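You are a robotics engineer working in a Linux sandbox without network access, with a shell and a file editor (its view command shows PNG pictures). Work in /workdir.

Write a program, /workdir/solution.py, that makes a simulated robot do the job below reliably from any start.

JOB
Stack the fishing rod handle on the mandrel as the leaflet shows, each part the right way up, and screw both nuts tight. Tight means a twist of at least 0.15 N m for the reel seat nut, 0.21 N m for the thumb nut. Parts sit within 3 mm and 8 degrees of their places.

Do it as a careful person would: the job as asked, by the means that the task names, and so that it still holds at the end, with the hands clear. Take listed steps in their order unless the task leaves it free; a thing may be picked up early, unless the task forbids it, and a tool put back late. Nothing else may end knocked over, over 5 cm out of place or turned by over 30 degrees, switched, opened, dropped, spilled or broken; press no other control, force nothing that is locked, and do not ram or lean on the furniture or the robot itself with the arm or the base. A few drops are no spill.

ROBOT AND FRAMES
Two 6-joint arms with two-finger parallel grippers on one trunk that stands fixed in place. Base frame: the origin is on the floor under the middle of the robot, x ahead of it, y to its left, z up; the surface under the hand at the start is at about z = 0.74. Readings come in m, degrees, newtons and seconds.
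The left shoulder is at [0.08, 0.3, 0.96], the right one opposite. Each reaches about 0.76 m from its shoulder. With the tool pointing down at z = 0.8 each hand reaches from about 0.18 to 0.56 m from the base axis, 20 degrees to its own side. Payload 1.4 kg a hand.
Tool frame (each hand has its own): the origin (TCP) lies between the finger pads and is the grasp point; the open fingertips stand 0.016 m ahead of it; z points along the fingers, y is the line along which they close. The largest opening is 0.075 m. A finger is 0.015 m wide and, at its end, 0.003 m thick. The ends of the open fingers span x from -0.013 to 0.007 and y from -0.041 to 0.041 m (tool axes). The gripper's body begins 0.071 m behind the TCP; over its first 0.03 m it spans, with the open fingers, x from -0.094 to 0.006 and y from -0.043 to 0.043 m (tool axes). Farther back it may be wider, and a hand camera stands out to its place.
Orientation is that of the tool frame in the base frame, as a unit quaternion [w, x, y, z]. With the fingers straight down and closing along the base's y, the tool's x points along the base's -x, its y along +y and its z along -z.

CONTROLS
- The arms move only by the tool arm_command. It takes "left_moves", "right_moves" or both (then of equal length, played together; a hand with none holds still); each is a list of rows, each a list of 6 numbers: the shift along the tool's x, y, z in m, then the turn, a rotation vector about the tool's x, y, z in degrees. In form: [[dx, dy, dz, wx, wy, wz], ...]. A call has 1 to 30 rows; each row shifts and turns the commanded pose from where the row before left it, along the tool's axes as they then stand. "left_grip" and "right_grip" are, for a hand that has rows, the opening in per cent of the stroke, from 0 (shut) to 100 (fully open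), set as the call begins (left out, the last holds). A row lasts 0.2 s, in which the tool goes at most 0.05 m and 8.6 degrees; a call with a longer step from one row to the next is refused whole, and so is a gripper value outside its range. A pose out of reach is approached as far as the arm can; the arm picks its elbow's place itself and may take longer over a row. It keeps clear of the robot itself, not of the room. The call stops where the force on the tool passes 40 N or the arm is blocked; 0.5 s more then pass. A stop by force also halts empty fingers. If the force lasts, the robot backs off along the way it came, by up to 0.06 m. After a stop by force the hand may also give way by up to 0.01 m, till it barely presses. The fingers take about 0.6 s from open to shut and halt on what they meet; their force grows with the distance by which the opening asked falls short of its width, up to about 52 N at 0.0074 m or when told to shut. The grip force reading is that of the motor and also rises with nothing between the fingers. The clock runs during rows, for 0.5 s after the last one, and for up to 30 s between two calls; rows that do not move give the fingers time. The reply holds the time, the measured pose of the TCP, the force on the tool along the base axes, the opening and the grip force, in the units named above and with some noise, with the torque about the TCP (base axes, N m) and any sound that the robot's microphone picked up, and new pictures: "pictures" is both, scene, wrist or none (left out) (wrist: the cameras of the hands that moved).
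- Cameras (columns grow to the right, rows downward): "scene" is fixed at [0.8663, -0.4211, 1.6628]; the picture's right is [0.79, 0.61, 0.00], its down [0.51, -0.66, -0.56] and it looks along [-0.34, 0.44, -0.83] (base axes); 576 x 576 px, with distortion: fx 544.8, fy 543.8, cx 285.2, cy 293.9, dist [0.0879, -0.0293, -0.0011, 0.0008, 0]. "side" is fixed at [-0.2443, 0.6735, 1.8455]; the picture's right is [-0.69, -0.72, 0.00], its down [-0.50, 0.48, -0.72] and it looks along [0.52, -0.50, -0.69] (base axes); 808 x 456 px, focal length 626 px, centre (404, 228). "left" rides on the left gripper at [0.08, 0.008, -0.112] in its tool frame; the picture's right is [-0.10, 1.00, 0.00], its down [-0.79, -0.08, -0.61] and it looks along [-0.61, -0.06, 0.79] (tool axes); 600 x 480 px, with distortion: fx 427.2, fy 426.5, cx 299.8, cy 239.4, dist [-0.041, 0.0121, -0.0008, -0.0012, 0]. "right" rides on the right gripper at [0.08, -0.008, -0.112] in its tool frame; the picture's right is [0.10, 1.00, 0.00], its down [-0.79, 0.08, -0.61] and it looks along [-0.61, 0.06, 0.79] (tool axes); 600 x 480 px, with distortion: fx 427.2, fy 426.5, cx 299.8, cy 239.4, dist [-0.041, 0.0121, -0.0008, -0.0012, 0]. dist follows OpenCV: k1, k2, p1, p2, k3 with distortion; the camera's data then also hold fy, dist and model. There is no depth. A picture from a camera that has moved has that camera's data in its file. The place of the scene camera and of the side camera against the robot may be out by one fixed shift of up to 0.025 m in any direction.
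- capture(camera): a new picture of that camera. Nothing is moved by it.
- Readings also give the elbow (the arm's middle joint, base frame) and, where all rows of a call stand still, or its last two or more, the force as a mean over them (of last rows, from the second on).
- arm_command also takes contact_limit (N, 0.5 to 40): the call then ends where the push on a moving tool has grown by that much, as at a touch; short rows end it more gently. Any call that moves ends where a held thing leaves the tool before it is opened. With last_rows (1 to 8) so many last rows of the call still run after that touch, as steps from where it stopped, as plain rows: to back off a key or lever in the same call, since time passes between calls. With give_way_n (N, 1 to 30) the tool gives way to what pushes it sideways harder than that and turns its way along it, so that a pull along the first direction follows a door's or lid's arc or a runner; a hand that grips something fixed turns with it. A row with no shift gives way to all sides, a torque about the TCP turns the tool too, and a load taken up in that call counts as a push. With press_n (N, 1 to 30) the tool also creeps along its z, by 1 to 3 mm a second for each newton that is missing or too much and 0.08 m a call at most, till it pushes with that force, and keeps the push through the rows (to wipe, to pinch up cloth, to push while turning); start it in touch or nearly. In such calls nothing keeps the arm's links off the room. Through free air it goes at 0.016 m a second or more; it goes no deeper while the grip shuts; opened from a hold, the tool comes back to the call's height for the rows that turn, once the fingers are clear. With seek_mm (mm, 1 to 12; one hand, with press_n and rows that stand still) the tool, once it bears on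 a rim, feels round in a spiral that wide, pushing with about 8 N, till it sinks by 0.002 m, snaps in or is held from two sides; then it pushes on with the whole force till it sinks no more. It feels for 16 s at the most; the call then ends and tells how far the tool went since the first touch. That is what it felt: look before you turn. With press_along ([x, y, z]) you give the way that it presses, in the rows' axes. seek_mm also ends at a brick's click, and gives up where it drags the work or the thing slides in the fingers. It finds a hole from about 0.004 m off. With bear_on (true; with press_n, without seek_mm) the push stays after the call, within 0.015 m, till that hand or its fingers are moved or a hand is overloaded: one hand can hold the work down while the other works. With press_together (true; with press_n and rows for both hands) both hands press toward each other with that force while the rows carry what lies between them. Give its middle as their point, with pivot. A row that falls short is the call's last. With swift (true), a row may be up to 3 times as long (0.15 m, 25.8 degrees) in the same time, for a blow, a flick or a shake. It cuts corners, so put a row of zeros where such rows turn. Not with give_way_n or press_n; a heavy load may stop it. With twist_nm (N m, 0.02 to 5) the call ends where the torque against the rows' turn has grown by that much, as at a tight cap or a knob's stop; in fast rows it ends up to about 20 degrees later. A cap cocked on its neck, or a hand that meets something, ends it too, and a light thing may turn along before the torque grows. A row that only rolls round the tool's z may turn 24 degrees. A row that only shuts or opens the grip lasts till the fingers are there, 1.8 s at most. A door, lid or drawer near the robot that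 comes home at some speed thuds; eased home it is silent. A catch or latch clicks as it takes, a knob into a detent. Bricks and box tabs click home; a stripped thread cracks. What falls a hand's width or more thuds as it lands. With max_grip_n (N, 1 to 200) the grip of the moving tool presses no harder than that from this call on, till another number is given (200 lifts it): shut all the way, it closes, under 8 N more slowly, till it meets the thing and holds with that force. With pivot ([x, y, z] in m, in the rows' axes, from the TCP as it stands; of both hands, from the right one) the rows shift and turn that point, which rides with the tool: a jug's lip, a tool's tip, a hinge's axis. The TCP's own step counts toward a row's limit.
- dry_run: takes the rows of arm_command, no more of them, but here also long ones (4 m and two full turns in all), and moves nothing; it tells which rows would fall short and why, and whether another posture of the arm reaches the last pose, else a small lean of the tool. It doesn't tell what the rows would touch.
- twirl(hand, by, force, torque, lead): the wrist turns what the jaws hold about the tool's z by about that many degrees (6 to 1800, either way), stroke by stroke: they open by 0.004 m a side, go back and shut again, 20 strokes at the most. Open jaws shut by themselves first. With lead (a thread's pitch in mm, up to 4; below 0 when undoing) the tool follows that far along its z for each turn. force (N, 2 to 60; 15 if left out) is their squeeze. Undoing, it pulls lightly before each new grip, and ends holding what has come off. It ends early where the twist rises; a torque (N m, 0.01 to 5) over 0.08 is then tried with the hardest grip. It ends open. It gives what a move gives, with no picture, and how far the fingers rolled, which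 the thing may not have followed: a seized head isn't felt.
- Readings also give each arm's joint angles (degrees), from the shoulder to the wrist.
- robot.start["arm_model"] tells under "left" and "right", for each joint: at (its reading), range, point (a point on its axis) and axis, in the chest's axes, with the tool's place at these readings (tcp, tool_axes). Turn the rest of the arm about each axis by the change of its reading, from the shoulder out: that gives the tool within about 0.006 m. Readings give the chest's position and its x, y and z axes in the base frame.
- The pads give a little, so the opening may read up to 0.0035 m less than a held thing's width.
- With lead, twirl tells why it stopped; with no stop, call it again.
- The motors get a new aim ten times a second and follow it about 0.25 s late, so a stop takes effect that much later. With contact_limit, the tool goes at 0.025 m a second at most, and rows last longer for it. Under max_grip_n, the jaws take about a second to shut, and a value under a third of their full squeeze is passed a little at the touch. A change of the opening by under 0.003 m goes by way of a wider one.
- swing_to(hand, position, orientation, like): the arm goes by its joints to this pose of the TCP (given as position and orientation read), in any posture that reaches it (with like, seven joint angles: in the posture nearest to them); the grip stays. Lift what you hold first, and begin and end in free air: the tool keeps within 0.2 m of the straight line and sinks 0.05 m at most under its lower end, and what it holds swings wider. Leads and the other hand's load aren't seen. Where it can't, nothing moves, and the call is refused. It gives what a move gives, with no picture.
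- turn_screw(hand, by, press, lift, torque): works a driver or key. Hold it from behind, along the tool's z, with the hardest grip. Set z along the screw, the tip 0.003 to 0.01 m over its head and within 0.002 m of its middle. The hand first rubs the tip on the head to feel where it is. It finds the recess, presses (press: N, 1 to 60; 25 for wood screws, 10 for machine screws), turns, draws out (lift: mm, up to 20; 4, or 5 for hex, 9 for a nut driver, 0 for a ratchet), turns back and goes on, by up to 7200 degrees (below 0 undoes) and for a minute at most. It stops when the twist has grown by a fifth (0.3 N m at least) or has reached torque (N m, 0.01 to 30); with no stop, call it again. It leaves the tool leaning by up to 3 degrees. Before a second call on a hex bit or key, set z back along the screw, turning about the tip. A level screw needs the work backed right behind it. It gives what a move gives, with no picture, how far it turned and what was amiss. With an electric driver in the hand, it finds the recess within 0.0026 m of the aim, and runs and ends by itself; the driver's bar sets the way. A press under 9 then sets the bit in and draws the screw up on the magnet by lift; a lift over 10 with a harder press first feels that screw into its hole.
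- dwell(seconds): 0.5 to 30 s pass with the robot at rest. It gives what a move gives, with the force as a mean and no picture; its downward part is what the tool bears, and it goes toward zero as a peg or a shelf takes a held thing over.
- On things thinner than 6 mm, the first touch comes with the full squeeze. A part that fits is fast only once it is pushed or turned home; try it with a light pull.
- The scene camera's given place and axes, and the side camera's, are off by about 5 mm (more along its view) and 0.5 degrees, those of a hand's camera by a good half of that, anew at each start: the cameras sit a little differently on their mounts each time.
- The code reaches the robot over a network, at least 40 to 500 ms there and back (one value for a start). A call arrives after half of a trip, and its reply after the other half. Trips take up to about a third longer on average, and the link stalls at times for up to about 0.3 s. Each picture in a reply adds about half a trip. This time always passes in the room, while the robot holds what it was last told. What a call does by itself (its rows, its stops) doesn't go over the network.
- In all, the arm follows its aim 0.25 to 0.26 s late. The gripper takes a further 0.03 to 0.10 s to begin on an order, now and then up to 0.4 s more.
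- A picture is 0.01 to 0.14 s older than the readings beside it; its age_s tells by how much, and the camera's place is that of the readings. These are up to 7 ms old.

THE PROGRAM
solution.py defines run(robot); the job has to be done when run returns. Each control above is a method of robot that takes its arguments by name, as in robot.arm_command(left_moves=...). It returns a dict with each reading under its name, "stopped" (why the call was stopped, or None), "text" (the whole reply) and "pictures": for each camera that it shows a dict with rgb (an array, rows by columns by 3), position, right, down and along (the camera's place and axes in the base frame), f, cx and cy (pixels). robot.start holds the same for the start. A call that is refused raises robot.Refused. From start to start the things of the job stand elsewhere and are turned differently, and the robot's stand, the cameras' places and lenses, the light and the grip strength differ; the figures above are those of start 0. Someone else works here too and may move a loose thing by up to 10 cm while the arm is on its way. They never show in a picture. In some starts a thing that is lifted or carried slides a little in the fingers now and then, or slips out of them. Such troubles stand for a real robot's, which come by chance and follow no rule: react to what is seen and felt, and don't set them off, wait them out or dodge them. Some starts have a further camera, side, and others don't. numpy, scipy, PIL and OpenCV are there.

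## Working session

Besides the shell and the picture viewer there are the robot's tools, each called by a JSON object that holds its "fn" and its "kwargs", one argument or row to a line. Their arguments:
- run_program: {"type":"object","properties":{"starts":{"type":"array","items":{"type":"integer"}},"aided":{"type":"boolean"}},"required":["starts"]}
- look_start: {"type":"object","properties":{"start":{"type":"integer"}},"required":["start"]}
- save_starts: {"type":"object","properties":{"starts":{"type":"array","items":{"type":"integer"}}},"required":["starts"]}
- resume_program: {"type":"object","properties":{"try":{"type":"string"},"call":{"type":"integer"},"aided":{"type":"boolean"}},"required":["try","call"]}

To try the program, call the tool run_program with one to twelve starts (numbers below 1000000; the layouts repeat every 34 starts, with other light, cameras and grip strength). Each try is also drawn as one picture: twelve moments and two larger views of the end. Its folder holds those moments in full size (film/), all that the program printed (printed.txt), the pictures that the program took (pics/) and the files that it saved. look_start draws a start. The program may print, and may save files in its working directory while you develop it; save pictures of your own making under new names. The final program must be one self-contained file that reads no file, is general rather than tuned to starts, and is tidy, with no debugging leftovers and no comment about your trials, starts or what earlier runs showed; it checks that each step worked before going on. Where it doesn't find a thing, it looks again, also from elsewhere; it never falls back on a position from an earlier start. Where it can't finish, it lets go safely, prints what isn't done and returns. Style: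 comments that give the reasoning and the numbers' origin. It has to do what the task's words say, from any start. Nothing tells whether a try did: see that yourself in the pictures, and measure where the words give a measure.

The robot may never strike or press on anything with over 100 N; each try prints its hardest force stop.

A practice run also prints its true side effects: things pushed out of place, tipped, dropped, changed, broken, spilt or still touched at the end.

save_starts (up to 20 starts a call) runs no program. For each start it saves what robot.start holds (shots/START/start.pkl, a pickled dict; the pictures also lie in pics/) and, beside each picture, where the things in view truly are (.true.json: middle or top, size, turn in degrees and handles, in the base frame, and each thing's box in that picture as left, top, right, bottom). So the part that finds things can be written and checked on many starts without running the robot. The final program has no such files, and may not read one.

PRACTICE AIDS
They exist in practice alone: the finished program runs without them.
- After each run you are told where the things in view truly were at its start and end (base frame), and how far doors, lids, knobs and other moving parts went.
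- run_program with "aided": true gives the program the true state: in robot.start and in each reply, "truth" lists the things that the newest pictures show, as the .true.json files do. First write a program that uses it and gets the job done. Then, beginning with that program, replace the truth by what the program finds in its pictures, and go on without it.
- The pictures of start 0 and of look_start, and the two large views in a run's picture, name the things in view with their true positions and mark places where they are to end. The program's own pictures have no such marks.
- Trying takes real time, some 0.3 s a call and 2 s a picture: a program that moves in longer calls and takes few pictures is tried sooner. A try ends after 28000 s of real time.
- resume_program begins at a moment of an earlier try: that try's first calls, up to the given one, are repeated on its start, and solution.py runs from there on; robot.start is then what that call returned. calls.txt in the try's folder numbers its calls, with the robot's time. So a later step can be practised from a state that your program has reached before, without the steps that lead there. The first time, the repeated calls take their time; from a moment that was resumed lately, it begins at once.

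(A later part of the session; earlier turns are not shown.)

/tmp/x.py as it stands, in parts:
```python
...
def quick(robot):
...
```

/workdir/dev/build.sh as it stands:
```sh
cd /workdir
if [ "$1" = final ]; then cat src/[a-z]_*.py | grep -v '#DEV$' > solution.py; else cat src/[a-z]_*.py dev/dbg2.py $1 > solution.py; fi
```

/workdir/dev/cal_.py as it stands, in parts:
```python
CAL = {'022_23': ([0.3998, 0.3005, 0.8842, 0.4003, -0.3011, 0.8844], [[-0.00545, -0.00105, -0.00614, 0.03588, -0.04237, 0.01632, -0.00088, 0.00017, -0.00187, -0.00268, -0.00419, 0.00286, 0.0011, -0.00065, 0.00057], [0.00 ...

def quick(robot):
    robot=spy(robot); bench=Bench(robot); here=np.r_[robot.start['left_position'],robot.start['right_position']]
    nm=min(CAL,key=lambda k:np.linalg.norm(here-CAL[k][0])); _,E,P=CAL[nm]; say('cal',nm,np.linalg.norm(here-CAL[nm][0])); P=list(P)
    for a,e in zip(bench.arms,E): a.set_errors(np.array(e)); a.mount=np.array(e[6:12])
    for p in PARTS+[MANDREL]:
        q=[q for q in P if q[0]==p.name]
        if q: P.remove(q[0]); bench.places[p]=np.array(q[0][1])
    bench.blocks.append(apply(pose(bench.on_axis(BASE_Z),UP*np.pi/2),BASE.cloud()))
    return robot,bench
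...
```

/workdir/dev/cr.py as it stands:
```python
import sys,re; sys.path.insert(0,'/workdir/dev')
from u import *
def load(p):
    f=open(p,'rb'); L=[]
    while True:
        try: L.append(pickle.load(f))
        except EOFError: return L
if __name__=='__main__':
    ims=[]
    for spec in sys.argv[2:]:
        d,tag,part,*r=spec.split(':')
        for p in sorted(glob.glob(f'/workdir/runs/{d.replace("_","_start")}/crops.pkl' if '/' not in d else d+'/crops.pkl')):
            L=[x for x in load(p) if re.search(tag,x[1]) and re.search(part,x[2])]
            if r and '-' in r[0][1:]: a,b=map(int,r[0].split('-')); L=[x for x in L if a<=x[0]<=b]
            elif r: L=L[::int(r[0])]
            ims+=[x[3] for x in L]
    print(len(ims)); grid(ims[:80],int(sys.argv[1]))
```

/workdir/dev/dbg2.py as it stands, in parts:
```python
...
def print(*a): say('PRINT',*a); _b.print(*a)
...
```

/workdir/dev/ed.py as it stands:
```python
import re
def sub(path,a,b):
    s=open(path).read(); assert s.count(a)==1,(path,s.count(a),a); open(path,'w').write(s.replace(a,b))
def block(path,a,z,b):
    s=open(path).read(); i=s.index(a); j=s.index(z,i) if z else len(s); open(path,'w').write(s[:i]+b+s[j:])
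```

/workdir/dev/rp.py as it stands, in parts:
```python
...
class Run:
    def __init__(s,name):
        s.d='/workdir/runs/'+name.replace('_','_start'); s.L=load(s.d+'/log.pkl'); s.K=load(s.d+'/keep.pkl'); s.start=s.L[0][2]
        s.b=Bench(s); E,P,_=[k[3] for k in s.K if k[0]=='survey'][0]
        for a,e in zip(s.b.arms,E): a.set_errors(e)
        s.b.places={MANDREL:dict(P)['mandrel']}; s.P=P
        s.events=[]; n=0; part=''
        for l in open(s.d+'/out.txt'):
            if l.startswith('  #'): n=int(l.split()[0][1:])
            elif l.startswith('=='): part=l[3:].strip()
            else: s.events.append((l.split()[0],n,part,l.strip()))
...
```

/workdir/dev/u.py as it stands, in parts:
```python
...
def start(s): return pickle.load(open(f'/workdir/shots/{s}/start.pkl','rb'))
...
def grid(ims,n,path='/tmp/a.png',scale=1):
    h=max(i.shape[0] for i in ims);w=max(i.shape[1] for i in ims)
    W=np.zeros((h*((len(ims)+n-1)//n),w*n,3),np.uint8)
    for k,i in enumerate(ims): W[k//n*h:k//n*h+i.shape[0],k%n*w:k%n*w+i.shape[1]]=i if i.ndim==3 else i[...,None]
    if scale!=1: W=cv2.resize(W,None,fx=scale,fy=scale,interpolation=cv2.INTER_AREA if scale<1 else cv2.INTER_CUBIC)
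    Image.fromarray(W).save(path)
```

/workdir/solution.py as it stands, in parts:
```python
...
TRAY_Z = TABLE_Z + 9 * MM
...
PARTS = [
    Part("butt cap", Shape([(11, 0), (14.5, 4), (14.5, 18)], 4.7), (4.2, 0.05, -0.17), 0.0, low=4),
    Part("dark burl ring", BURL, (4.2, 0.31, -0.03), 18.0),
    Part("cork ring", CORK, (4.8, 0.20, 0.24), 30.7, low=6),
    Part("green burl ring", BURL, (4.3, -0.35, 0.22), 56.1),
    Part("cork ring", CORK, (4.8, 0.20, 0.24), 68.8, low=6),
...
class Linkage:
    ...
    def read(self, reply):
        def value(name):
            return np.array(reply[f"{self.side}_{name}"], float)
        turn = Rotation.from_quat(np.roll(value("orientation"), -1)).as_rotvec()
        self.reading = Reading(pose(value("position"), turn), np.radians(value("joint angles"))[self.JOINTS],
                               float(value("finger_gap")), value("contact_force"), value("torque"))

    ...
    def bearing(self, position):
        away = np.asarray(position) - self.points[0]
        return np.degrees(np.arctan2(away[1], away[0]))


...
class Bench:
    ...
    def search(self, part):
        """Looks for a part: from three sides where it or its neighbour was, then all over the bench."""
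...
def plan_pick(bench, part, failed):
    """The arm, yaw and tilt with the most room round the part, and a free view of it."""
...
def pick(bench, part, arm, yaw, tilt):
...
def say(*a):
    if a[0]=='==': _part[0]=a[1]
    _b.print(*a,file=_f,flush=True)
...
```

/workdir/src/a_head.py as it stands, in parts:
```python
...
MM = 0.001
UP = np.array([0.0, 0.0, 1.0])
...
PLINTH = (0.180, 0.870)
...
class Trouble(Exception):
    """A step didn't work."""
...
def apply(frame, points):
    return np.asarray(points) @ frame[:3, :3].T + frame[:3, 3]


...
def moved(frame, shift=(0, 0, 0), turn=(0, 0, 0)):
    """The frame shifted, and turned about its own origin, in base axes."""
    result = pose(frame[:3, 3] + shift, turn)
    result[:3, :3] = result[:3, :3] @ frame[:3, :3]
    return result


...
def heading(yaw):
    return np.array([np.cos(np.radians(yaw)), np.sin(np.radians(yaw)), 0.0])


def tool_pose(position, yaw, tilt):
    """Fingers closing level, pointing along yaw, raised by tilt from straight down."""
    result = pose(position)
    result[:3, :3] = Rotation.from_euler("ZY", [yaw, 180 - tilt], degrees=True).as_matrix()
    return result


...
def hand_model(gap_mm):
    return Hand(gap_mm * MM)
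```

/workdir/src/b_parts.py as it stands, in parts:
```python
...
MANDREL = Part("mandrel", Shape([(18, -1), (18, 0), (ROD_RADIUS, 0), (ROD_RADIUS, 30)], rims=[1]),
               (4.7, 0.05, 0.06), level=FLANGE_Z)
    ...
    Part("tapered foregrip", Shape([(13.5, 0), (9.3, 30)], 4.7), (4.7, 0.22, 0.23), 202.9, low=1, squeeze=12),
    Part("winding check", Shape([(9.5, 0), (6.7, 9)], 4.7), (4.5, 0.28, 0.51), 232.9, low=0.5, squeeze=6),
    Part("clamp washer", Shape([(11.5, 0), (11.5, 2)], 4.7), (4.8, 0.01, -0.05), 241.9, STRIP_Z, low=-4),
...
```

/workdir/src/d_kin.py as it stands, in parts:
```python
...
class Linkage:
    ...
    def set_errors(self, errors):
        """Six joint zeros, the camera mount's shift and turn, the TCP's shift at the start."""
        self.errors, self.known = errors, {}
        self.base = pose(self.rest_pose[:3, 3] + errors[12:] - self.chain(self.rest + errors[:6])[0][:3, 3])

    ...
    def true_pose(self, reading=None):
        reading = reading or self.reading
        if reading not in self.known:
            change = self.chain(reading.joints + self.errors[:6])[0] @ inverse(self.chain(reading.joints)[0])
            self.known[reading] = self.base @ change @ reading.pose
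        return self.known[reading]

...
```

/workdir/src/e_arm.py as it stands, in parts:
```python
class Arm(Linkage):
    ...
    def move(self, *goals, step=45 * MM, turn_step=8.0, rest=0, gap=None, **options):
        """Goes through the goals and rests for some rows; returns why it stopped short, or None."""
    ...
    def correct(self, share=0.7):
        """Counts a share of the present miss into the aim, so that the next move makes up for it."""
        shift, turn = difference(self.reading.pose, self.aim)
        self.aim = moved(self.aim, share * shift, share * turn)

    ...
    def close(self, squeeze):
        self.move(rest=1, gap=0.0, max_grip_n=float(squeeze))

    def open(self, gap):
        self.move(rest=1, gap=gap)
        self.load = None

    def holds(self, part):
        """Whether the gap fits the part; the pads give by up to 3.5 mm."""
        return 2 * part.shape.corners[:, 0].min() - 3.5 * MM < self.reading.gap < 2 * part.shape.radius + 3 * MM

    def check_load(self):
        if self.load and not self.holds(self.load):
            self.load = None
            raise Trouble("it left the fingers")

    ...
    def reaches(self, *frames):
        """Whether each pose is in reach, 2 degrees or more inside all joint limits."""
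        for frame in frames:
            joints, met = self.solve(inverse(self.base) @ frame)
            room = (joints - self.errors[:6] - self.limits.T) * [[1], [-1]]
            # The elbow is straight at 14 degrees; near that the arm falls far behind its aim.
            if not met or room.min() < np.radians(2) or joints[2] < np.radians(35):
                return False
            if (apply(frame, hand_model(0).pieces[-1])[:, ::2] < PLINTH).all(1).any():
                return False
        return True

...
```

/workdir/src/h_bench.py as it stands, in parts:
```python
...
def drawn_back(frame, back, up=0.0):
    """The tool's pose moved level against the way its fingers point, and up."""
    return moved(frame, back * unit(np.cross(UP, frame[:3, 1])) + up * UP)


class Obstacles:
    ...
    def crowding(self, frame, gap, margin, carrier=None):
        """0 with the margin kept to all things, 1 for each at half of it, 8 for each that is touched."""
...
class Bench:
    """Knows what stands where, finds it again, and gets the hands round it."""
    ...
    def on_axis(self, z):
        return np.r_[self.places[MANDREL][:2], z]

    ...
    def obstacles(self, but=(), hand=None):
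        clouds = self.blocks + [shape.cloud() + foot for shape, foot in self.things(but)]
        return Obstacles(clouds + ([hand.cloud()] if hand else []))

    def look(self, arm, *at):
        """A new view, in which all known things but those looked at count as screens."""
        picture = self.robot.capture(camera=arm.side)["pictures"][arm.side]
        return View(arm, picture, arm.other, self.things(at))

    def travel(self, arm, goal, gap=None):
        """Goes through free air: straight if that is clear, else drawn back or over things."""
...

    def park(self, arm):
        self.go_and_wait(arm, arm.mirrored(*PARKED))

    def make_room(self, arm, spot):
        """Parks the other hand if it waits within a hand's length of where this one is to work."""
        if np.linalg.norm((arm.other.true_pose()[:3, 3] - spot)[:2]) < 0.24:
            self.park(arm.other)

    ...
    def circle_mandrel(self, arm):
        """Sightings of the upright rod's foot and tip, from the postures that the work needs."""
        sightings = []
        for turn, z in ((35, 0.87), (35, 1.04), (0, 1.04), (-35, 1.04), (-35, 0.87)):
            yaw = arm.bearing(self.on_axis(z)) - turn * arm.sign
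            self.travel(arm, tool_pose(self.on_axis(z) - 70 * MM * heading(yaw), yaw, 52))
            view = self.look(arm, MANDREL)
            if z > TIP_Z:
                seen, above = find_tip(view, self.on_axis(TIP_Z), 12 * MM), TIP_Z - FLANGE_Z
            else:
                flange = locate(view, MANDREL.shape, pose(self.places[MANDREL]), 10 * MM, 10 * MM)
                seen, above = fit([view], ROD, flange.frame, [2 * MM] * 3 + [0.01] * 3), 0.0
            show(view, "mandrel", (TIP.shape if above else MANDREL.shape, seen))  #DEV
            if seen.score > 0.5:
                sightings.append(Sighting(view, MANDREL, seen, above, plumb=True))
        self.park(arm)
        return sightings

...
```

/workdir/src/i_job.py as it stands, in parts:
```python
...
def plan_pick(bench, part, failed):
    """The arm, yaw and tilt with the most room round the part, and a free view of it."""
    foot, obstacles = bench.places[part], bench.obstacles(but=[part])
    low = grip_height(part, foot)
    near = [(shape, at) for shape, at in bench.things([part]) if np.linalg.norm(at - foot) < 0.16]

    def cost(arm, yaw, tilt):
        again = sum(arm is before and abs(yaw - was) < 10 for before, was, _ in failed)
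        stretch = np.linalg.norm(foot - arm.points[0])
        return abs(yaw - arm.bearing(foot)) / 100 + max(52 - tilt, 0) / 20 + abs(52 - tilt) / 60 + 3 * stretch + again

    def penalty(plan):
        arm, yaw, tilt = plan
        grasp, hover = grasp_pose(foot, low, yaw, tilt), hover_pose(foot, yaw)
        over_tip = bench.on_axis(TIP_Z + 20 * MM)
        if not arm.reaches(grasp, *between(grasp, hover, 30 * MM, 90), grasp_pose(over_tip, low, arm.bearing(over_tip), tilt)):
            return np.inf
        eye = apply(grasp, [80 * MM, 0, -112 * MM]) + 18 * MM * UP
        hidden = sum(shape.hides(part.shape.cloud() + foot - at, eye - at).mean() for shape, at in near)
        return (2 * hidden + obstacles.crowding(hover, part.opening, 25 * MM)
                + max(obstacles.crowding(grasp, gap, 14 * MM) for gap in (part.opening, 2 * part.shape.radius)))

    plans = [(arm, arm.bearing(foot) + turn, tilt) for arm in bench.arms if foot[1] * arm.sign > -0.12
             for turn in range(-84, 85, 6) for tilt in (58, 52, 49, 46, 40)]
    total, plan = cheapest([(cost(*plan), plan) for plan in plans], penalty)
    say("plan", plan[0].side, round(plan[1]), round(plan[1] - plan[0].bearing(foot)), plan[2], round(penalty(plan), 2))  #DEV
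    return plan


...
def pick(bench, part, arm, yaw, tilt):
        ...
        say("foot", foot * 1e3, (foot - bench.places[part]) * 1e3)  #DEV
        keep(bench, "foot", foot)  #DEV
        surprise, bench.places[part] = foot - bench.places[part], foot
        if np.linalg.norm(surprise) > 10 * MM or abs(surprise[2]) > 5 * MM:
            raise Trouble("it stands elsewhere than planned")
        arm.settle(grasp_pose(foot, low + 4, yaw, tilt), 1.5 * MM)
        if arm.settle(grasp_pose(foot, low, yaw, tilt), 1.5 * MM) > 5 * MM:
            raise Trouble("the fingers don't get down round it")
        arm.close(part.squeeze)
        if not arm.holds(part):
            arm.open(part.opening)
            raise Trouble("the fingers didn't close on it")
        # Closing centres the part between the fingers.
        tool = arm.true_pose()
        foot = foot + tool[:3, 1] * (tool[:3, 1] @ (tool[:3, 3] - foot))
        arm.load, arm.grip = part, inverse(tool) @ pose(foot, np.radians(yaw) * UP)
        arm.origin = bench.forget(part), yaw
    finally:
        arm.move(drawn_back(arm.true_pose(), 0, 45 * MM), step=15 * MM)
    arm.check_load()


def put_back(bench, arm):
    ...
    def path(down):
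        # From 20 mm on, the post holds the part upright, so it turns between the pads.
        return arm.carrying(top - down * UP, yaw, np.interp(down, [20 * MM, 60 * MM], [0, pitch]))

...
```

```bash
cd /workdir && cat dev/dr.py; python3 dev/dr.py '0[12]*' 2>&1 | tail -30; python3 -c "
import pickle,glob
s=pickle.load(open(sorted(glob.glob('shots/*/start.pkl'))[0],'rb')); print(s['arm_model']['left']['range'], s['arm_model']['left']['point'])"
```

```text
import sys; sys.path.insert(0,'/workdir/dev')
from rp import *
for nm in sys.argv[1:]:
    r=Run(nm)
    for k,n,part,l in r.events:
        if k=='PRINT' and re.search('left the|isn.t where|didn.t close',l):
            def tr(rng):
                for m in rng:
                    t=[(t['centre'],t['yaw'],t['tilt']) for t in r.L[m][2].get('truth',[]) if t['name']==part and r.L[m][2]['pictures']]
                    if t: return t
            m=n
            while 'left_position' not in r.L[m][2]: m-=1
            q=r.L[m]; s='left' if 'left_moves' in q[1] else 'right'
            print(nm,n,l[6:40],q[2][s+'_position'],(q[2]['stopped'] or '')[11:17],len(q[1][s+'_moves']),tr(range(n-1,-1,-1)),'->',tr(range(n+1,len(r.L))))
Traceback (most recent call last):
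  File "/workdir/dev/dr.py", line 4, in <module>
    r=Run(nm)
  File "/workdir/dev/rp.py", line 12, in __init__
    s.d='/workdir/runs/'+name.replace('_','_start'); s.L=load(s.d+'/log.pkl'); s.K=load(s.d+'/keep.pkl'); s.start=s.L[0][2]
                                                         ~~~~^^^^^^^^^^^^^^^^
  File "/workdir/dev/cr.py", line 4, in load
    f=open(p,'rb'); L=[]
FileNotFoundError: [Errno 2] No such file or directory: '/workdir/runs/0[12]*/log.pkl'
[[-148.0, 173.0], [-88.0, 118.0], [0.0, 0.0], [2.0, 175.0], [-88.0, 88.0], [2.0, 178.0], [-118.0, 118.0]] [[0.06, 0.3, -0.0409], [0.08, 0.2999, 0.0], [0.08, 0.2999, 0.0], [0.2001, 0.2998, 0.2351], [0.4425, 0.2994, 0.1652], [0.4815, 0.2994, 0.091], [0.4418, 0.2996, 0.056]]
```

```bash
cd /workdir && cat > /tmp/p1.py <<'EOF'
import sys; sys.path.insert(0,'dev')
from ed import *
sub('src/b_parts.py','232.9, low=0.5, squeeze=6)','232.9, low=0, squeeze=3)')
sub('src/i_job.py','''        arm.close(part.squeeze)
        if not arm.holds(part):
            arm.open(part.opening)
            raise Trouble("the fingers didn't close on it")
''','''        arm.close(part.squeeze)
        if not arm.holds(part):
            # Fingers that have shut may have ridden up into the bore: they stay shut till they are out.
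            if arm.reading.gap > 2 * part.shape.bore:
                arm.open(part.opening)
            raise Trouble("the fingers didn't close on it")
''')
sub('src/i_job.py','''    finally:
        arm.move(drawn_back(arm.true_pose(), 0, 45 * MM), step=15 * MM)
    arm.check_load()
''','''    finally:
        arm.correct(1.0)
        arm.move(*[moved(arm.true_pose(), rise * MM * UP) for rise in (4, 8, 14, 22, 45)], step=15 * MM)
    arm.check_load()
''')
sub('src/i_job.py','for tilt in (58, 52, 49, 46, 40)]','for tilt in (58, 55, 52, 49, 46, 40)]')
sub('src/e_arm.py','''            if (apply(frame, hand_model(0).pieces[-1])[:, ::2] < PLINTH).all(1).any():
                return False
''','''            # The camera stands out towards the robot, and has to miss its plinth and the shoulder.
            camera = apply(frame, hand_model(0).pieces[-1])
            if (camera[:, ::2] < PLINTH).all(1).any() or np.hypot(*(camera - self.points[0]).T[:2]).min() < 70 * MM:
                return False
''')
sub('src/h_bench.py','''            self.travel(arm, tool_pose(self.on_axis(z) - 70 * MM * heading(yaw), yaw, 52))
            view = self.look(arm, MANDREL)
''','''            if not any(self.visit(arm, tool_pose(self.on_axis(z) - 70 * MM * heading(yaw), yaw, tilt)) for tilt in (52, 62)):
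                continue
            view = self.look(arm, MANDREL)
''')
sub('src/h_bench.py','''    def park(self, arm):''','''    def visit(self, arm, lookout):
        """Takes an empty hand to a lookout if that is in reach and clear; tells whether it got there."""
        if not arm.reaches(lookout) or self.obstacles().crowding(lookout, arm.WIDEST, 25 * MM):
            return False
        try:
            self.make_room(arm, lookout[:3, 3])
            self.travel(arm, lookout, arm.WIDEST)
        except Trouble:
            return False
        return True

    def park(self, arm):''')
EOF
python3 /tmp/p1.py; cat dev/u.py; sed -n 1,200p dev/fake.py | cut -c1-220
```

```text
import json,glob,numpy as np,pickle,cv2
from scipy.optimize import least_squares
from scipy.spatial.transform import Rotation as Ro
from PIL import Image
np.set_printoptions(precision=3,suppress=True,linewidth=200)
def start(s): return pickle.load(open(f'/workdir/shots/{s}/start.pkl','rb'))
def truth(s):
    th={}
    for f in glob.glob(f'/workdir/shots/{s}/pics/*.true.json'):
        for t in json.load(open(f))['things']: th[(t['name'],tuple(t['centre']))]=t
    return list(th.values())
def proj(p,P):
    R=np.array([p['right'],p['down'],p['along']]).T
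    q=(np.asarray(P,float)-p['position'])@R
    x=q[...,0]/q[...,2];y=q[...,1]/q[...,2]
    k1,k2,p1,p2,k3=p.get('dist',np.zeros(5)); r=x*x+y*y; g=1+k1*r+k2*r*r+k3*r**3
    return np.stack([p['f']*(x*g+2*p1*x*y+p2*(r+2*x*x))+p['cx'],p.get('fy',p['f'])*(y*g+p1*(r+2*y*y)+2*p2*x*y)+p['cy']],-1)
def ortho(p,z,x0=0.25,x1=0.8,y0=-0.45,y1=0.52,res=0.002):
    X,Y=np.meshgrid(np.arange(x1,x0,-res),np.arange(y1,y0,-res),indexing='ij')
    u=proj(p,np.stack([X,Y,0*X+z],-1)).astype(np.float32)
    return cv2.remap(p['rgb'],u[...,0],u[...,1],cv2.INTER_LINEAR),X,Y
def grid(ims,n,path='/tmp/a.png',scale=1):
    h=max(i.shape[0] for i in ims);w=max(i.shape[1] for i in ims)
    W=np.zeros((h*((len(ims)+n-1)//n),w*n,3),np.uint8)
    for k,i in enumerate(ims): W[k//n*h:k//n*h+i.shape[0],k%n*w:k%n*w+i.shape[1]]=i if i.ndim==3 else i[...,None]
    if scale!=1: W=cv2.resize(W,None,fx=scale,fy=scale,interpolation=cv2.INTER_AREA if scale<1 else cv2.INTER_CUBIC)
    Image.fromarray(W).save(path)
"""Crude offline stand-in for the robot: only to catch coding and planning errors."""
import sys,os,time; sys.path.insert(0,'/workdir/dev')
from u import *
s=int(sys.argv[1]); trouble=sys.argv[2] if len(sys.argv)>2 else ''
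os.makedirs(f'/tmp/fake{s}',exist_ok=True); os.chdir(f'/tmp/fake{s}'); os.environ['NOLOG']='1'
exec(compile(open('/workdir/solution.py').read(),'/workdir/solution.py','exec'))
class Fake:
    class Refused(Exception): pass
    def __init__(f):
        f.start=start(s); f.K={k:Linkage(f.start,k) for k in('left','right')}; f.T={k:a.reading.pose.copy() for k,a in f.K.items()}; f.gap={k:.075 for k in f.K}
        f.cam={k:View(a,f.start['pictures'][k]).in_tool for k,a in f.K.items()}; f.held={}; f.t=0; f.P={}; f.blocks=[(BASE,pose([.5,.06,BASE_Z],UP*np.pi/2))]; f.tq={k:0 for k in f.K}; f.rng=np.random.RandomState(s); f.cl
        TR=sorted(truth(s),key=lambda t:t['centre'][1])
        for p in PARTS:
            t=[t for t in TR if t['name']==p.name]
            if not t: _b.print('no truth',p.name); sys.exit()
            t=t[0]; TR.remove(t); f.P[p]=pose([*t['centre'][:2],p.level])
            if p.level==STRIP_Z: f.blocks.append((STRIP,pose(f.P[p][:3,3],UP*np.radians(t['yaw']+90))))
        f.M=pose([.5,.06,FLANGE_Z])
    def reply(f,stopped=None):
        r=dict(time_s=f.t,stopped=stopped,text='',pictures={})
        for k,a in f.K.items():
            j,ok=a.solve(f.T[k]); J=np.zeros(7); J[a.JOINTS]=np.degrees(j)
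            if not ok: f.close.append((-99,'reach',_part[0]))
            r.update({k+'_position':f.T[k][:3,3],k+'_orientation':np.roll(Rotation.from_matrix(f.T[k][:3,:3]).as_quat(),1),k+'_joint angles':J,k+'_finger_gap':f.gap[k],k+'_finger_force':0,k+'_contact_force':[0,0,0],k+'_t
        return r
    def arm_command(f,**kw):
        k='left' if 'left_moves' in kw else 'right'; o='left' if k=='right' else 'right'; rows=kw[k+'_moves']; assert 0<len(rows)<=30
        g=kw.get(k+'_grip')
        if g is not None:
            f.gap[k]=g*.00075
            if g==0:
                c=apply(f.T[k],[.0055,0,.016]); cand=[p for p,F in f.P.items() if np.linalg.norm((F[:3,3]-c)[:2])<(.011 if p is SEAT else .006) and -.0055<c[2]-F[2,3]<p.shape.height]
                if cand:
                    p=min(cand,key=lambda p:min(abs(c[2]-f.P[p][2,3]-l*MM) for l in(p.low,2.5 if p is SEAT else p.low))); G=inverse(f.T[k])@f.P[p]; G[1,3]=0; f.held[k]=(p,G); f.gap[k]=.0166 if p is SEAT and c[2]-f.P[p][2
            elif k in f.held:
                p,G=f.held.pop(k); F=f.P[p]; f.tq[k]=0
                if np.linalg.norm(F[:2,3]-f.M[:2,3])<.003:
                    if not p.thread: f.P[p]=pose([.5,.06,p.home_z if p.shape is not CORK else PARTS[2+2*(f.P[PARTS[3]][2,3]>.8)].home_z])
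                else: f.P[p]=pose([*F[:2,3],p.level])
        f.t+=.7+.2*len(rows); stopped=None
        for r in rows:
            assert np.linalg.norm(r[:3])<=.05 and np.linalg.norm(r[3:])<=8.6
            T0=f.T[k]; f.T[k]=T0@pose(r[:3],np.radians(r[3:])); p=None
            if k in f.held:
                p,G=f.held[k]; F=f.T[k]@G
                if p.thread and p not in f.on and np.linalg.norm(F[:2,3]-f.M[:2,3])<.003 and F[2,3]<p.home_z+.0095: f.on[p]=.008
                if p in f.on:
                    f.on[p]+=difference(f.T[k],T0)[1][2]/2/np.pi*p.thread.pitch*MM*.9
                    if f.on[p]<0: f.on[p]=0; f.tq[k]+=.1; stopped='torque grew' if 'twist_nm' in kw else None
                    F=pose([.5,.06,p.home_z+f.on[p]])
                f.P[p]=F
                if 'd' in trouble and p not in f.done and PARTS.index(p)%5==s%5 and F[2,3]>.8: f.done.add(p); del f.held[k]; f.gap[k]=0; f.P[p]=pose([*(F[:2,3]+.008),min(p.level,TRAY_Z)])
            for q,F in f.P.items():
                if 'm' in trouble and ('m',q) not in f.done and PARTS.index(q)%4==s%4 and np.linalg.norm(F[:3,3]-f.T[k][:3,3])<.05 and _part[0]==q.name and q.level!=STRIP_Z:
                    f.done.add(('m',q))
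                    for _ in range(100):
                        n=F[:3,3]+.06*heading(f.rng.uniform(0,360))
                        if all(np.linalg.norm((n-G[:3,3])[:2])>.04 for G in f.P.values()) and np.linalg.norm((n-f.M[:3,3])[:2])>.1: f.P[q]=pose(n); break
            for T in between(T0,f.T[k],.01,4):
                for n,c in [(q.name,apply(F,CL[q])) for q,F in f.P.items() if q is not p and np.linalg.norm(F[:3,3]-T[:3,3])<.22 and np.linalg.norm(F[:2,3]-f.M[:2,3])>.01]+[('rod',apply(f.M,CL[ROD])),('hand',apply(f.T[o]
                    d=hand_model(round(f.gap[k]/MM)).distance(apply(inverse(T),c)).min()
                    if d<.004: f.close.append((round(d*1e3,1),n,_part[0]))
            if stopped: break
        return f.reply(stopped)
    def capture(f,camera):
        k=camera; C=f.T[k]@f.cam[k]; p=dict(f.start['pictures'][k]); p.update(position=C[:3,3],right=C[:3,0],down=C[:3,1],along=C[:3,2],dist=np.zeros(5))
        im=np.full((480,600,3),(150,190,200),np.uint8); I=inverse(C); items=[]; ring=np.array([heading(a) for a in range(0,360,10)])
        def add(P,col,d=None):
            q=apply(I,P)
            if q[:,2].min()>.01: items.append((np.linalg.norm(q.mean(0)) if d is None else d,len(items),proj(p,P),col)); return items[-1][0]
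        for b,F in f.blocks:
            top=np.array([(x,y,0) for x in(-.5,.5) for y in(-.5,.5)])*b.size
            add(apply(F,np.r_[top,top-b.size[2]*UP]),(120,90,50),9); add(apply(F,top),(220,170,90),8)
        for q,sh,F in [(q,q.shape,F) for q,F in f.P.items()]+[(MANDREL,ROD,f.M)]:
            m,a,b=q.colour; g=m-(a-b)/3; col=np.exp([g+a,g,g-b])-10
            co=sh.corners.copy()
            if q is MANDREL: co[2,1]=max([0]+[G[2,3]+x.shape.height-FLANGE_Z for x,G in f.P.items() if np.linalg.norm(G[:2,3]-f.M[:2,3])<1e-6])
            if q is SEAT: co[2,1]=max([.015]+[G[2,3]+x.shape.height-F[2,3] for x,G in f.P.items() if x.shape.bore>.008 and np.linalg.norm(G[:2,3]-F[:2,3])<1e-6]); co[2,1]=min(co[2,1],.087)
            for n,((r0,h0),(r1,h1)) in enumerate(zip(co,co[1:])):
                if h1==h0 or n==1 and q in(SEAT,MANDREL): continue
                d=add(apply(F,np.r_[ring*r0+h0*UP,ring*r1+h1*UP]),col,np.hypot(np.linalg.norm(F[:2,3]-C[:2,3]),np.clip(C[2,3],F[2,3]+h0,F[2,3]+h1)-C[2,3]))
                if d and C[2,3]>F[2,3]+h1:
                    add(apply(F,ring*r1+h1*UP),col*1.25,d)
                    if sh.bore: add(apply(F,ring*sh.bore+h1*UP),col*.4,d)
        for j in f.K:
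            for P in hand_model(round(f.gap[j]/MM)).pieces[:9 if j==k else None]: add(apply(f.T[j],P),(25,25,28))
        for d,_,u,col in sorted(items,key=lambda i:(-i[0],i[1])):
            cv2.fillConvexPoly(im,cv2.convexHull((np.clip(u,-9000,9000)*16).astype(np.int32)),[float(c) for c in col],cv2.LINE_AA,4)
        p['rgb']=im; return dict(pictures={k:p},text='',stopped=None)
CL={x:getattr(x,'shape',x).cloud() for x in PARTS+[ROD,BASE,STRIP]}; CL['h']=hand_model(60).cloud()
f=Fake(); t=time.time()
if 's' not in trouble:
    def survey(b):
        b.places={p:F[:3,3].copy() for p,F in f.P.items()}; b.places[MANDREL]=f.M[:3,3].copy(); b.blocks=[apply(F,x.cloud()) for x,F in f.blocks]
        for a in b.arms: b.park(a)
    Bench.survey=survey
run(f)
worst={}
for d,*k in f.close: worst[tuple(k)]=min(d,worst.get(tuple(k),9))
_b.print(s,'t',round(f.t),'cpu',round(time.time()-t),'calls',_S[0].n,[p.name for p in PARTS if abs(f.P[p][2,3]-p.home_z)>1e-4],{k:float(v) for k,v in worst.items()})
```

```bash
cd /workdir && export OMP_NUM_THREADS=1; python3 dev/dr.py $(ls -d runs/01[7-9]* runs/02[0-2]* | sed 's/runs.//;s/_start/_/') 2>&1 | grep -v "isn.t wh" | cut -c1-200 | tail -30
```

```text
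017_1 258 red burl ring: it left the fingers [0.4772, 0.1517, 1.0119] row 11 16 [([0.65, 0.327, 0.755], -82.0, 0)] -> [([0.556, 0.231, 0.755], -41.0, 0)]
017_1 269 red burl ring: it left the fingers [0.4587, 0.1363, 1.0047] row 9  14 [([0.556, 0.231, 0.755], -41.0, 0)] -> [([0.516, 0.187, 0.746], -47.0, 0)]
017_1 457 cushion ring: it left the fingers [0.4757, 0.0439, 1.0643] row 13 13 [([0.49, -0.132, 0.759], -90.0, 0)] -> [([0.445, -0.011, 0.742], -114.0, 0)]
017_5 345 cork ring: it left the fingers [0.494, 0.0664, 1.058] row 15 15 [([0.5, 0.06, 0.807], -131.0, 0), ([0.458, 0.373, 0.762], -98.0, 0)] -> [([0.5, 0.06, 0.807], -131.0, 0), ([0.427, 0.1, 0.753]
017_7 707 winding check: it left the fingers [0.465, 0.0289, 1.0699]  4 [([0.501, 0.06, 1.035], -73.0, 1)] -> [([0.5, 0.06, 1.001], -73.0, 0)]
Traceback (most recent call last):
  File "/workdir/dev/dr.py", line 4, in <module>
    r=Run(nm)
  File "/workdir/dev/rp.py", line 12, in __init__
    s.d='/workdir/runs/'+name.replace('_','_start'); s.L=load(s.d+'/log.pkl'); s.K=load(s.d+'/keep.pkl'); s.start=s.L[0][2]
                                                         ~~~~^^^^^^^^^^^^^^^^
  File "/workdir/dev/cr.py", line 4, in load
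    f=open(p,'rb'); L=[]
FileNotFoundError: [Errno 2] No such file or directory: '/workdir/runs/018_start4/log.pkl'
```

```bash
cd /workdir && python3 - <<'EOF'
import sys; sys.path.insert(0,'dev')
from rp import *
r=Run('022_25')
ns=[n for k,n,p,l in r.events if k=='search'][:4]
print(ns)
ims=[np.clip(r.view(n).rgb,0,255).astype(np.uint8)[::-1,::-1] for n in ns[:3]]
sc=cv2.imdecode(r.start['pictures']['scene']['rgb'],1)[48:528]
grid(ims+[sc],2)
EOF
```

```text
[61, 320, 322, 334]
```

View /tmp/a.png

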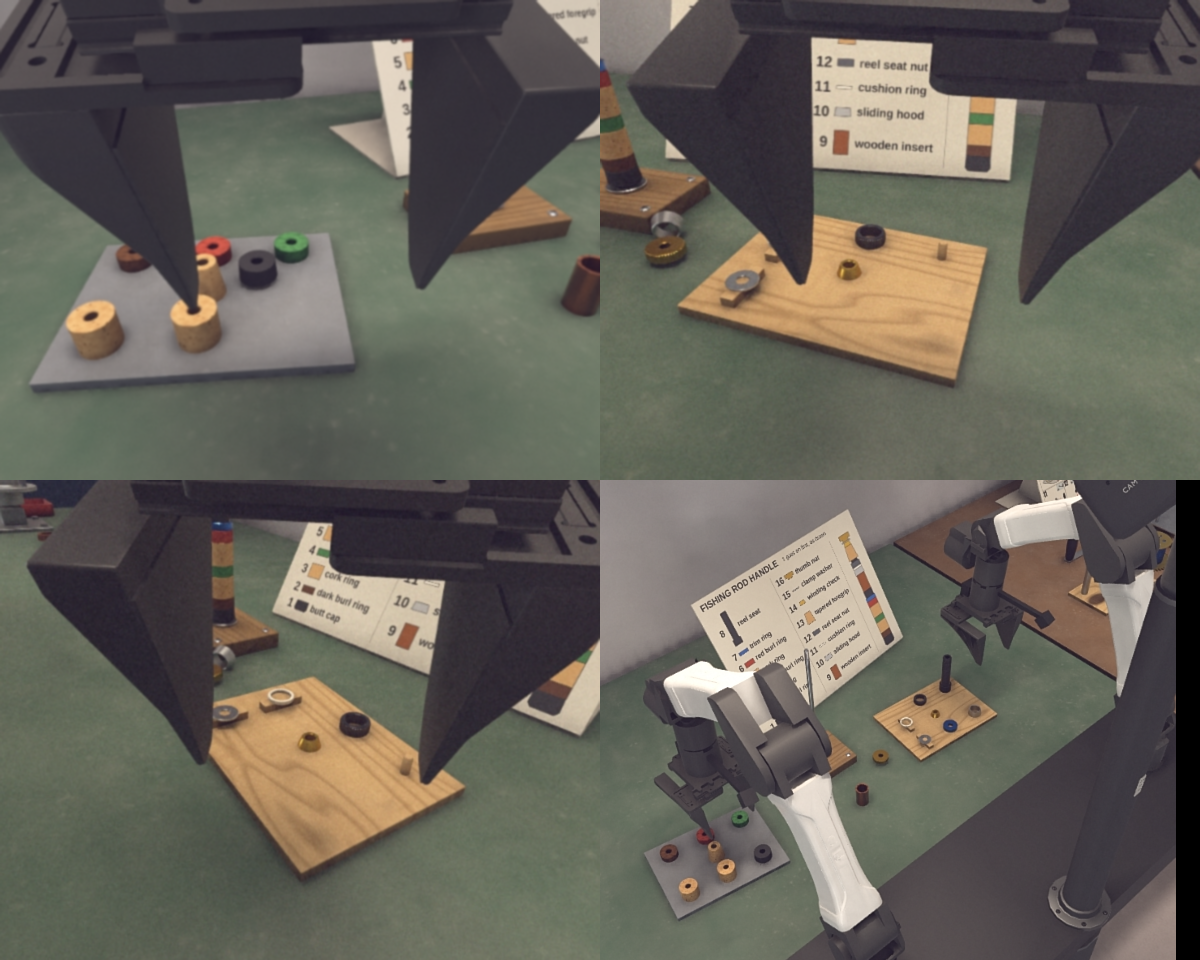

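```bash
cd /workdir && cat > dev/x_lay.py <<'EOF'

def lay(bench,part,rng,z=.80,tilt=-5,spot=None,span=100):
    tried=[]
    for _ in range(3):
        try:
            if part not in bench.places: bench.search(part)
            tried.append(plan_pick(bench,part,tried)); arm=tried[-1][0]; pick(bench,part,*tried[-1])
            for _ in range(300):
                s=np.array([rng.uniform(.33,.52),arm.sign*rng.uniform(-.05,.42),z]) if spot is None else np.r_[spot,z]
                T=tool_pose(s,arm.bearing(s)+rng.uniform(-span,span),tilt)
                if arm.reaches(T,moved(T,.07*UP)) and bench.obstacles().crowding(T,part.opening,20*MM,arm)==0 and (spot is not None or min(np.linalg.norm((s-q)[:2]) for q in list(bench.places.values())+LAID)>.065): break
            bench.make_room(arm,s); bench.travel(arm,moved(T,.07*UP)); arm.move(T,step=15*MM); arm.open(part.opening); arm.move(moved(T,.1*UP)); LAID.append(s); bench.last_seen[part]=s*[1,1,0]+TRAY_Z*UP
            return arm
        except Trouble as t: say('R',t)
LAID=[]
def run(robot):
    robot,bench=quick(robot); rng=np.random.RandomState(int(abs(robot.start['left_position'][0])*1e4+robot.start['right_position'][2]*1e4))
    for k in (7,0,2,3,8,9,11,12,13,15):
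        say('==',PARTS[k].name); lay(bench,PARTS[k],rng)
    for x,y,turn in product((0.36,0.5),(-0.36,-0.18,0.0,0.18,0.36),(0,40)):
        spot=np.array([x,y,TRAY_Z]); arm=bench.left if y>0 else bench.right; yaw=arm.bearing(spot)-turn*arm.sign
        if bench.visit(arm,tool_pose(np.r_[spot[:2],0.88]-90*MM*heading(yaw),yaw,18)): bench.look(arm); say('VIEW')
EOF
cat dev/cal_.py dev/x_lay.py > /tmp/x.py; sh dev/build.sh /tmp/x.py; python3 -c "import ast;ast.parse(open('solution.py').read())"
```

```text
(no output)
```

{"fn": "run_program", "kwargs": {
  "starts": [13,14,18,23],
  "aided": true
}}

```text
start 13: the program ran to its end; ended at 270 s after 159 calls; force stops 0; side effects: none; picture: runs/028_start13/film.png
truly, at the start (base frame, m): butt cap middle [0.57, 0.223, 0.758], turned -89.0 degrees; dark burl ring middle [0.659, 0.354, 0.755], turned -89.0 degrees; cork ring middle [0.569, 0.288, 0.762], turned -89.0 degrees; green burl ring middle [0.66, 0.224, 0.755], turned -89.0 degrees; cork ring middle [0.569, 0.353, 0.762], turned -89.0 degrees; red burl ring middle [0.659, 0.289, 0.755], turned -89.0 degrees; trim ring middle [0.4, -0.217, 0.753], turned -87.0 degrees; reel seat middle [0.493, -0.277, 0.793], turned -87.0 degrees; wooden insert middle [0.572, 0.144, 0.759], turned -118.0 degrees; sliding hood middle [0.403, -0.282, 0.755], turned -87.0 degrees; cushion ring middle [0.454, -0.149, 0.759], turned -87.0 degrees; tapered foregrip middle [0.614, 0.288, 0.764], turned -89.0 degrees; winding check middle [0.445, -0.215, 0.753], turned -87.0 degrees; clamp washer middle [0.397, -0.152, 0.758], turned -87.0 degrees; reel seat nut middle [0.493, -0.212, 0.754], turned -87.0 degrees; thumb nut middle [0.462, -0.074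, 0.747], turned -97.0 degrees
truly, at the end (base frame, m): butt cap middle [0.434, 0.346, 0.754], turned -61.0 degrees; dark burl ring middle [0.659, 0.354, 0.755], turned -89.0 degrees; cork ring middle [0.569, 0.288, 0.762], turned -89.0 degrees; green burl ring middle [0.35, 0.328, 0.746], turned -10.0 degrees; cork ring middle [0.468, 0.278, 0.754], turned -57.0 degrees; red burl ring middle [0.659, 0.289, 0.755], turned -89.0 degrees; trim ring middle [0.4, -0.217, 0.753], turned -87.0 degrees; reel seat middle [0.43, -0.381, 0.751], turned 172.0 degrees; wooden insert middle [0.482, 0.199, 0.751], turned -90.0 degrees; sliding hood middle [0.372, 0.003, 0.746], turned 18.0 degrees; cushion ring middle [0.454, -0.149, 0.759], turned -87.0 degrees; tapered foregrip middle [0.391, 0.196, 0.755], turned -56.0 degrees; winding check middle [0.35, -0.267, 0.744], turned -145.0 degrees; clamp washer middle [0.397, -0.152, 0.758], turned -87.0 degrees; reel seat nut middle [0.336, -0.06, 0.745], turned -164.0 degrees; thumb nut middle [0.445, -0.284, 0.756], turned -60.0 degrees

start 14: the program ran to its end; ended at 306 s after 177 calls; force stops 0; side effects: none; picture: runs/028_start14/film.png
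truly, at the start (base frame, m): butt cap middle [0.418, 0.253, 0.758], turned -75.0 degrees; dark burl ring middle [0.471, 0.402, 0.755], turned -75.0 degrees; cork ring middle [0.401, 0.316, 0.762], turned -75.0 degrees; green burl ring middle [0.505, 0.276, 0.755], turned -75.0 degrees; cork ring middle [0.384, 0.379, 0.762], turned -75.0 degrees; red burl ring middle [0.488, 0.339, 0.755], turned -75.0 degrees; trim ring middle [0.327, -0.201, 0.753], turned -81.0 degrees; reel seat middle [0.426, -0.251, 0.793], turned -81.0 degrees; wooden insert middle [0.542, 0.171, 0.759], turned -115.0 degrees; sliding hood middle [0.337, -0.265, 0.755], turned -81.0 degrees; cushion ring middle [0.374, -0.128, 0.759], turned -81.0 degrees; tapered foregrip middle [0.444, 0.327, 0.764], turned -75.0 degrees; winding check middle [0.372, -0.194, 0.753], turned -81.0 degrees; clamp washer middle [0.317, -0.136, 0.758], turned -81.0 degrees; reel seat nut middle [0.419, -0.186, 0.754], turned -81.0 degrees; thumb nut middle [0.396, -0.034, 0.747], turned -64.0 degrees
truly, at the end (base frame, m): butt cap middle [0.371, 0.199, 0.749], turned -75.0 degrees; dark burl ring middle [0.471, 0.402, 0.755], turned -75.0 degrees; cork ring middle [0.343, 0.249, 0.754], turned -152.0 degrees; green burl ring middle [0.428, 0.257, 0.755], turned -175.0 degrees; cork ring middle [0.399, 0.36, 0.762], turned -75.0 degrees; red burl ring middle [0.488, 0.339, 0.755], turned -75.0 degrees; trim ring middle [0.327, -0.201, 0.753], turned -81.0 degrees; reel seat middle [0.434, -0.346, 0.751], turned -60.0 degrees; wooden insert middle [0.377, 0.046, 0.751], turned 156.0 degrees; sliding hood middle [0.469, -0.302, 0.746], turned -82.0 degrees; cushion ring middle [0.374, -0.128, 0.759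], turned -81.0 degrees; tapered foregrip middle [0.528, 0.281, 0.76], turned -26.0 degrees; winding check middle [0.481, -0.105, 0.744], turned -179.0 degrees; clamp washer middle [0.318, -0.137, 0.758], turned -81.0 degrees; reel seat nut middle [0.345, -0.349, 0.745], turned -83.0 degrees; thumb nut middle [0.377, -0.064, 0.747], turned -1.0 degrees

start 18: the program ran to its end; ended at 232 s after 165 calls; force stops 0; side effects: none; picture: runs/028_start18/film.png
truly, at the start (base frame, m): butt cap middle [0.54, 0.221, 0.758], turned -82.0 degrees; dark burl ring middle [0.611, 0.362, 0.755], turned -82.0 degrees; cork ring middle [0.531, 0.285, 0.762], turned -82.0 degrees; green burl ring middle [0.629, 0.233, 0.755], turned -82.0 degrees; cork ring middle [0.522, 0.349, 0.762], turned -82.0 degrees; red burl ring middle [0.62, 0.298, 0.755], turned -82.0 degrees; trim ring middle [0.396, -0.188, 0.753], turned -110.0 degrees; reel seat middle [0.458, -0.28, 0.793], turned -110.0 degrees; wooden insert middle [0.352, 0.113, 0.759], turned -89.0 degrees; sliding hood middle [0.373, -0.249, 0.755], turned -110.0 degrees; cushion ring middle [0.471, -0.146, 0.759], turned -110.0 degrees; tapered foregrip middle [0.576, 0.291, 0.764], turned -82.0 degrees; winding check middle [0.438, -0.203, 0.753], turned -110.0 degrees; clamp washer middle [0.418, -0.127, 0.758], turned -110.0 degrees; reel seat nut middle [0.483, -0.22, 0.754], turned -110.0 degrees; thumb nut middle [0.41, 0.054, 0.747], turned -113.0 degrees
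truly, at the end (base frame, m): butt cap middle [0.432, 0.156, 0.749], turned -5.0 degrees; dark burl ring middle [0.611, 0.362, 0.755], turned -82.0 degrees; cork ring middle [0.452, 0.368, 0.754], turned -82.0 degrees; green burl ring middle [0.322, 0.257, 0.746], turned -33.0 degrees; cork ring middle [0.522, 0.349, 0.762], turned -82.0 degrees; red burl ring middle [0.62, 0.298, 0.755], turned -82.0 degrees; trim ring middle [0.396, -0.188, 0.753], turned -110.0 degrees; reel seat middle [0.547, -0.434, 0.751], turned -49.0 degrees; wooden insert middle [0.332, 0.374, 0.751], turned -141.0 degrees; sliding hood middle [0.415, -0.316, 0.746], turned 31.0 degrees; cushion ring middle [0.471, -0.146, 0.759], turned -110.0 degrees; tapered foregrip middle [0.422, 0.253, 0.751], turned -90.0 degrees; winding check middle [0.374, -0.033, 0.744], turned -11.0 degrees; clamp washer middle [0.418, -0.127, 0.758], turned -110.0 degrees; reel seat nut middle [0.326, -0.395, 0.745], turned 118.0 degrees; thumb nut middle [0.386, 0.154, 0.747], turned 173.0 degrees

start 23: the program ran to its end; ended at 233 s after 161 calls; force stops 0; side effects: none; picture: runs/028_start23/film.png
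truly, at the start (base frame, m): butt cap middle [0.45, 0.272, 0.758], turned -91.0 degrees; dark burl ring middle [0.542, 0.401, 0.755], turned -91.0 degrees; cork ring middle [0.451, 0.337, 0.762], turned -91.0 degrees; green burl ring middle [0.54, 0.271, 0.755], turned -91.0 degrees; cork ring middle [0.452, 0.402, 0.762], turned -91.0 degrees; red burl ring middle [0.541, 0.336, 0.755], turned -91.0 degrees; trim ring middle [0.458, -0.207, 0.753], turned -110.0 degrees; reel seat middle [0.521, -0.298, 0.793], turned -110.0 degrees; wooden insert middle [0.366, 0.095, 0.759], turned -57.0 degrees; sliding hood middle [0.436, -0.268, 0.755], turned -110.0 degrees; cushion ring middle [0.534, -0.165, 0.759], turned -110.0 degrees; tapered foregrip middle [0.496, 0.337, 0.764], turned -91.0 degrees; winding check middle [0.501, -0.222, 0.753], turned -110.0 degrees; clamp washer middle [0.48, -0.146, 0.758], turned -110.0 degrees; reel seat nut middle [0.546, -0.238, 0.754], turned -110.0 degrees; thumb nut middle [0.398, -0.01, 0.747], turned -91.0 degrees
truly, at the end (base frame, m): butt cap middle [0.409, 0.274, 0.753], turned -107.0 degrees; dark burl ring middle [0.542, 0.401, 0.755], turned -91.0 degrees; cork ring middle [0.509, 0.177, 0.754], turned -40.0 degrees; green burl ring middle [0.349, 0.366, 0.746], turned -157.0 degrees; cork ring middle [0.452, 0.402, 0.762], turned -91.0 degrees; red burl ring middle [0.541, 0.336, 0.755], turned -91.0 degrees; trim ring middle [0.458, -0.207, 0.753], turned -110.0 degrees; reel seat middle [0.506, -0.322, 0.758], turned 178.0 degrees; wooden insert middle [0.49, 0.202, 0.751], turned 152.0 degrees; sliding hood middle [0.332, -0.27, 0.746], turned -132.0 degrees; cushion ring middle [0.534, -0.165, 0.759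], turned -110.0 degrees; tapered foregrip middle [0.394, 0.135, 0.751], turned 136.0 degrees; winding check middle [0.408, -0.402, 0.744], turned -130.0 degrees; clamp washer middle [0.48, -0.145, 0.758], turned -110.0 degrees; reel seat nut middle [0.373, -0.356, 0.745], turned -120.0 degrees; thumb nut middle [0.496, -0.395, 0.747], turned -110.0 degrees
```

```bash
cd /workdir && export OMP_NUM_THREADS=1; cat > dev/ly.py <<'EOF'
import sys; sys.path.insert(0,'/workdir/dev')
from rp import *
exec(open('/workdir/dev/cal_.py').read().split('def quick')[0])
class XRun(Run):
    def __init__(s,name):
        s.d='/workdir/runs/'+name.replace('_','_start'); s.L=load(s.d+'/log.pkl'); s.start=s.L[0][2]
        s.b=Bench(s); _,E,P=CAL['022_'+name.split('_')[1]]; s.P=P
        for a,e in zip(s.b.arms,E): a.set_errors(np.array(e))
        s.b.places={MANDREL:np.array(dict(P)['mandrel'])}
        s.events=[]; n=0; part=''
        for l in open(s.d+'/out.txt'):
            if l.startswith('  #'): n=int(l.split()[0][1:])
            elif l.startswith('=='): part=l[3:].strip()
            else: s.events.append((l.split()[0],n,part,l.strip()))
        s.ns=[n for k,n,p,l in s.events if k=='VIEW']
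        s.T={}
        for n in s.ns:
            for t in s.L[n][2]['truth']: s.T[t['name'],tuple(np.round(t['centre'],2))]=t
        s.T=list(s.T.values())
if __name__=='__main__':
    for nm in ('028_13','028_14','028_18','028_23'):
        r=XRun(nm); print(nm,len(r.ns),[(t['name'],t['yaw'],t['tilt']) for t in r.T if t['tilt']>3],[l for k,n,p,l in r.events if k=='R'])
    print(r.T[0])
EOF
python3 dev/ly.py
```

```text
028_13 17 [('butt cap', -61.0, 93), ('cork ring', -57.0, 90), ('reel seat', 172.0, 93), ('wooden insert', -90.0, 90)] []
028_14 17 [('cork ring', -152.0, 90), ('reel seat', -60.0, 93), ('wooden insert', 156.0, 90), ('tapered foregrip', -26.0, 97)] ['R it left the fingers']
028_18 17 [('cork ring', -82.0, 90), ('reel seat', -49.0, 93), ('wooden insert', -141.0, 90), ('sliding hood', 31.0, 180), ('tapered foregrip', -90.0, 97)] []
028_23 17 [('butt cap', -107.0, 27), ('cork ring', -40.0, 90), ('reel seat', 178.0, 95), ('wooden insert', 152.0, 90), ('tapered foregrip', 136.0, 97)] []
{'name': 'butt cap', 'centre': [0.409, 0.274, 0.753], 'size': [0.03, 0.029, 0.018], 'yaw': -107.0, 'tilt': 27, 'foot_top_z': [0.737, 0.77]}
```

```bash
cd /workdir && export OMP_NUM_THREADS=1; python3 - <<'EOF'
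import sys; sys.path.insert(0,'dev')
from rp import *
r=Run('022_25')
for k,n,p,l in r.events:
    if 312<n<365 and k not in('travel',): print(n,l[:150])
print([(n,(p*1e3).round()) for n,p in r.P if 'cush' in n or 'thumb' in n or 'wash' in n])
EOF
```

```text
315 home sliding hood 0.41 [-2.6  1.8  3.7] 1.15
318 home sliding hood 0.56 [ 0.5 -4.1  0.3] 1.12
318 PRINT sliding hood: it isn't on the rod
320 search sliding hood [ 391.8 -253.8  747.7] 0 []
322 search sliding hood [ 391.8 -253.8  747.7] 40 [(np.float64(0.67), array([459.5,  -3. , 740. ])), (np.float64(0.75), array([451.3, -18.7, 749. ])), (np
322 plan right 60 24 49 2.13
325 sight 0.6 0.26 [4.  6.1 0.3]
327 sight 0.56 0.23 [ 0.4 -0.6  2.5]
327 foot [454.4 -15.2 751.9] [3.1 3.5 2.9]
332 PRINT sliding hood: it left the fingers
334 search sliding hood [360.   0. 749.] 0 []
336 search sliding hood [ 360. -180.  749.] 0 [(np.float64(0.65), array([647.3,  79.6, 740. ]))]
336 plan left -33 -12 49 0.03
338 sight 0.2 0.2 [ 2.9  9.  -7.1]
338 PRINT sliding hood: it isn't where it was
340 search sliding hood [550. 180. 749.] 0 []
342 search sliding hood [ 550. -180.  749.] 0 []
344 search sliding hood [550. 360. 749.] 0 []
346 search sliding hood [360.   0. 749.] 0 []
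348 search sliding hood [360. 180. 749.] 0 []
350 search sliding hood [ 360. -180.  749.] 0 []
352 search sliding hood [360. 360. 749.] 0 []
354 search sliding hood [ 550. -360.  749.] 0 []
356 search sliding hood [ 360. -360.  749.] 0 [(np.float64(0.7), array([ 431.2, -144.2,  760. ])), (np.float64(0.71), array([ 431.4, -143.5,  760. ]))]
356 plan right 23 0 52 2.8
358 sight 0.83 0.11 [ 6.7  9.6 -1.3]
360 sight 0.67 0.04 [ 0.8 -1.8  0.5]
360 foot [ 436.1 -136.2  760.6] [4.8 7.3 0.6]
[('thumb nut', array([423., -37., 740.])), ('cushion ring', array([ 453., -128.,  757.])), ('clamp washer', array([ 396., -124.,  757.]))]
```

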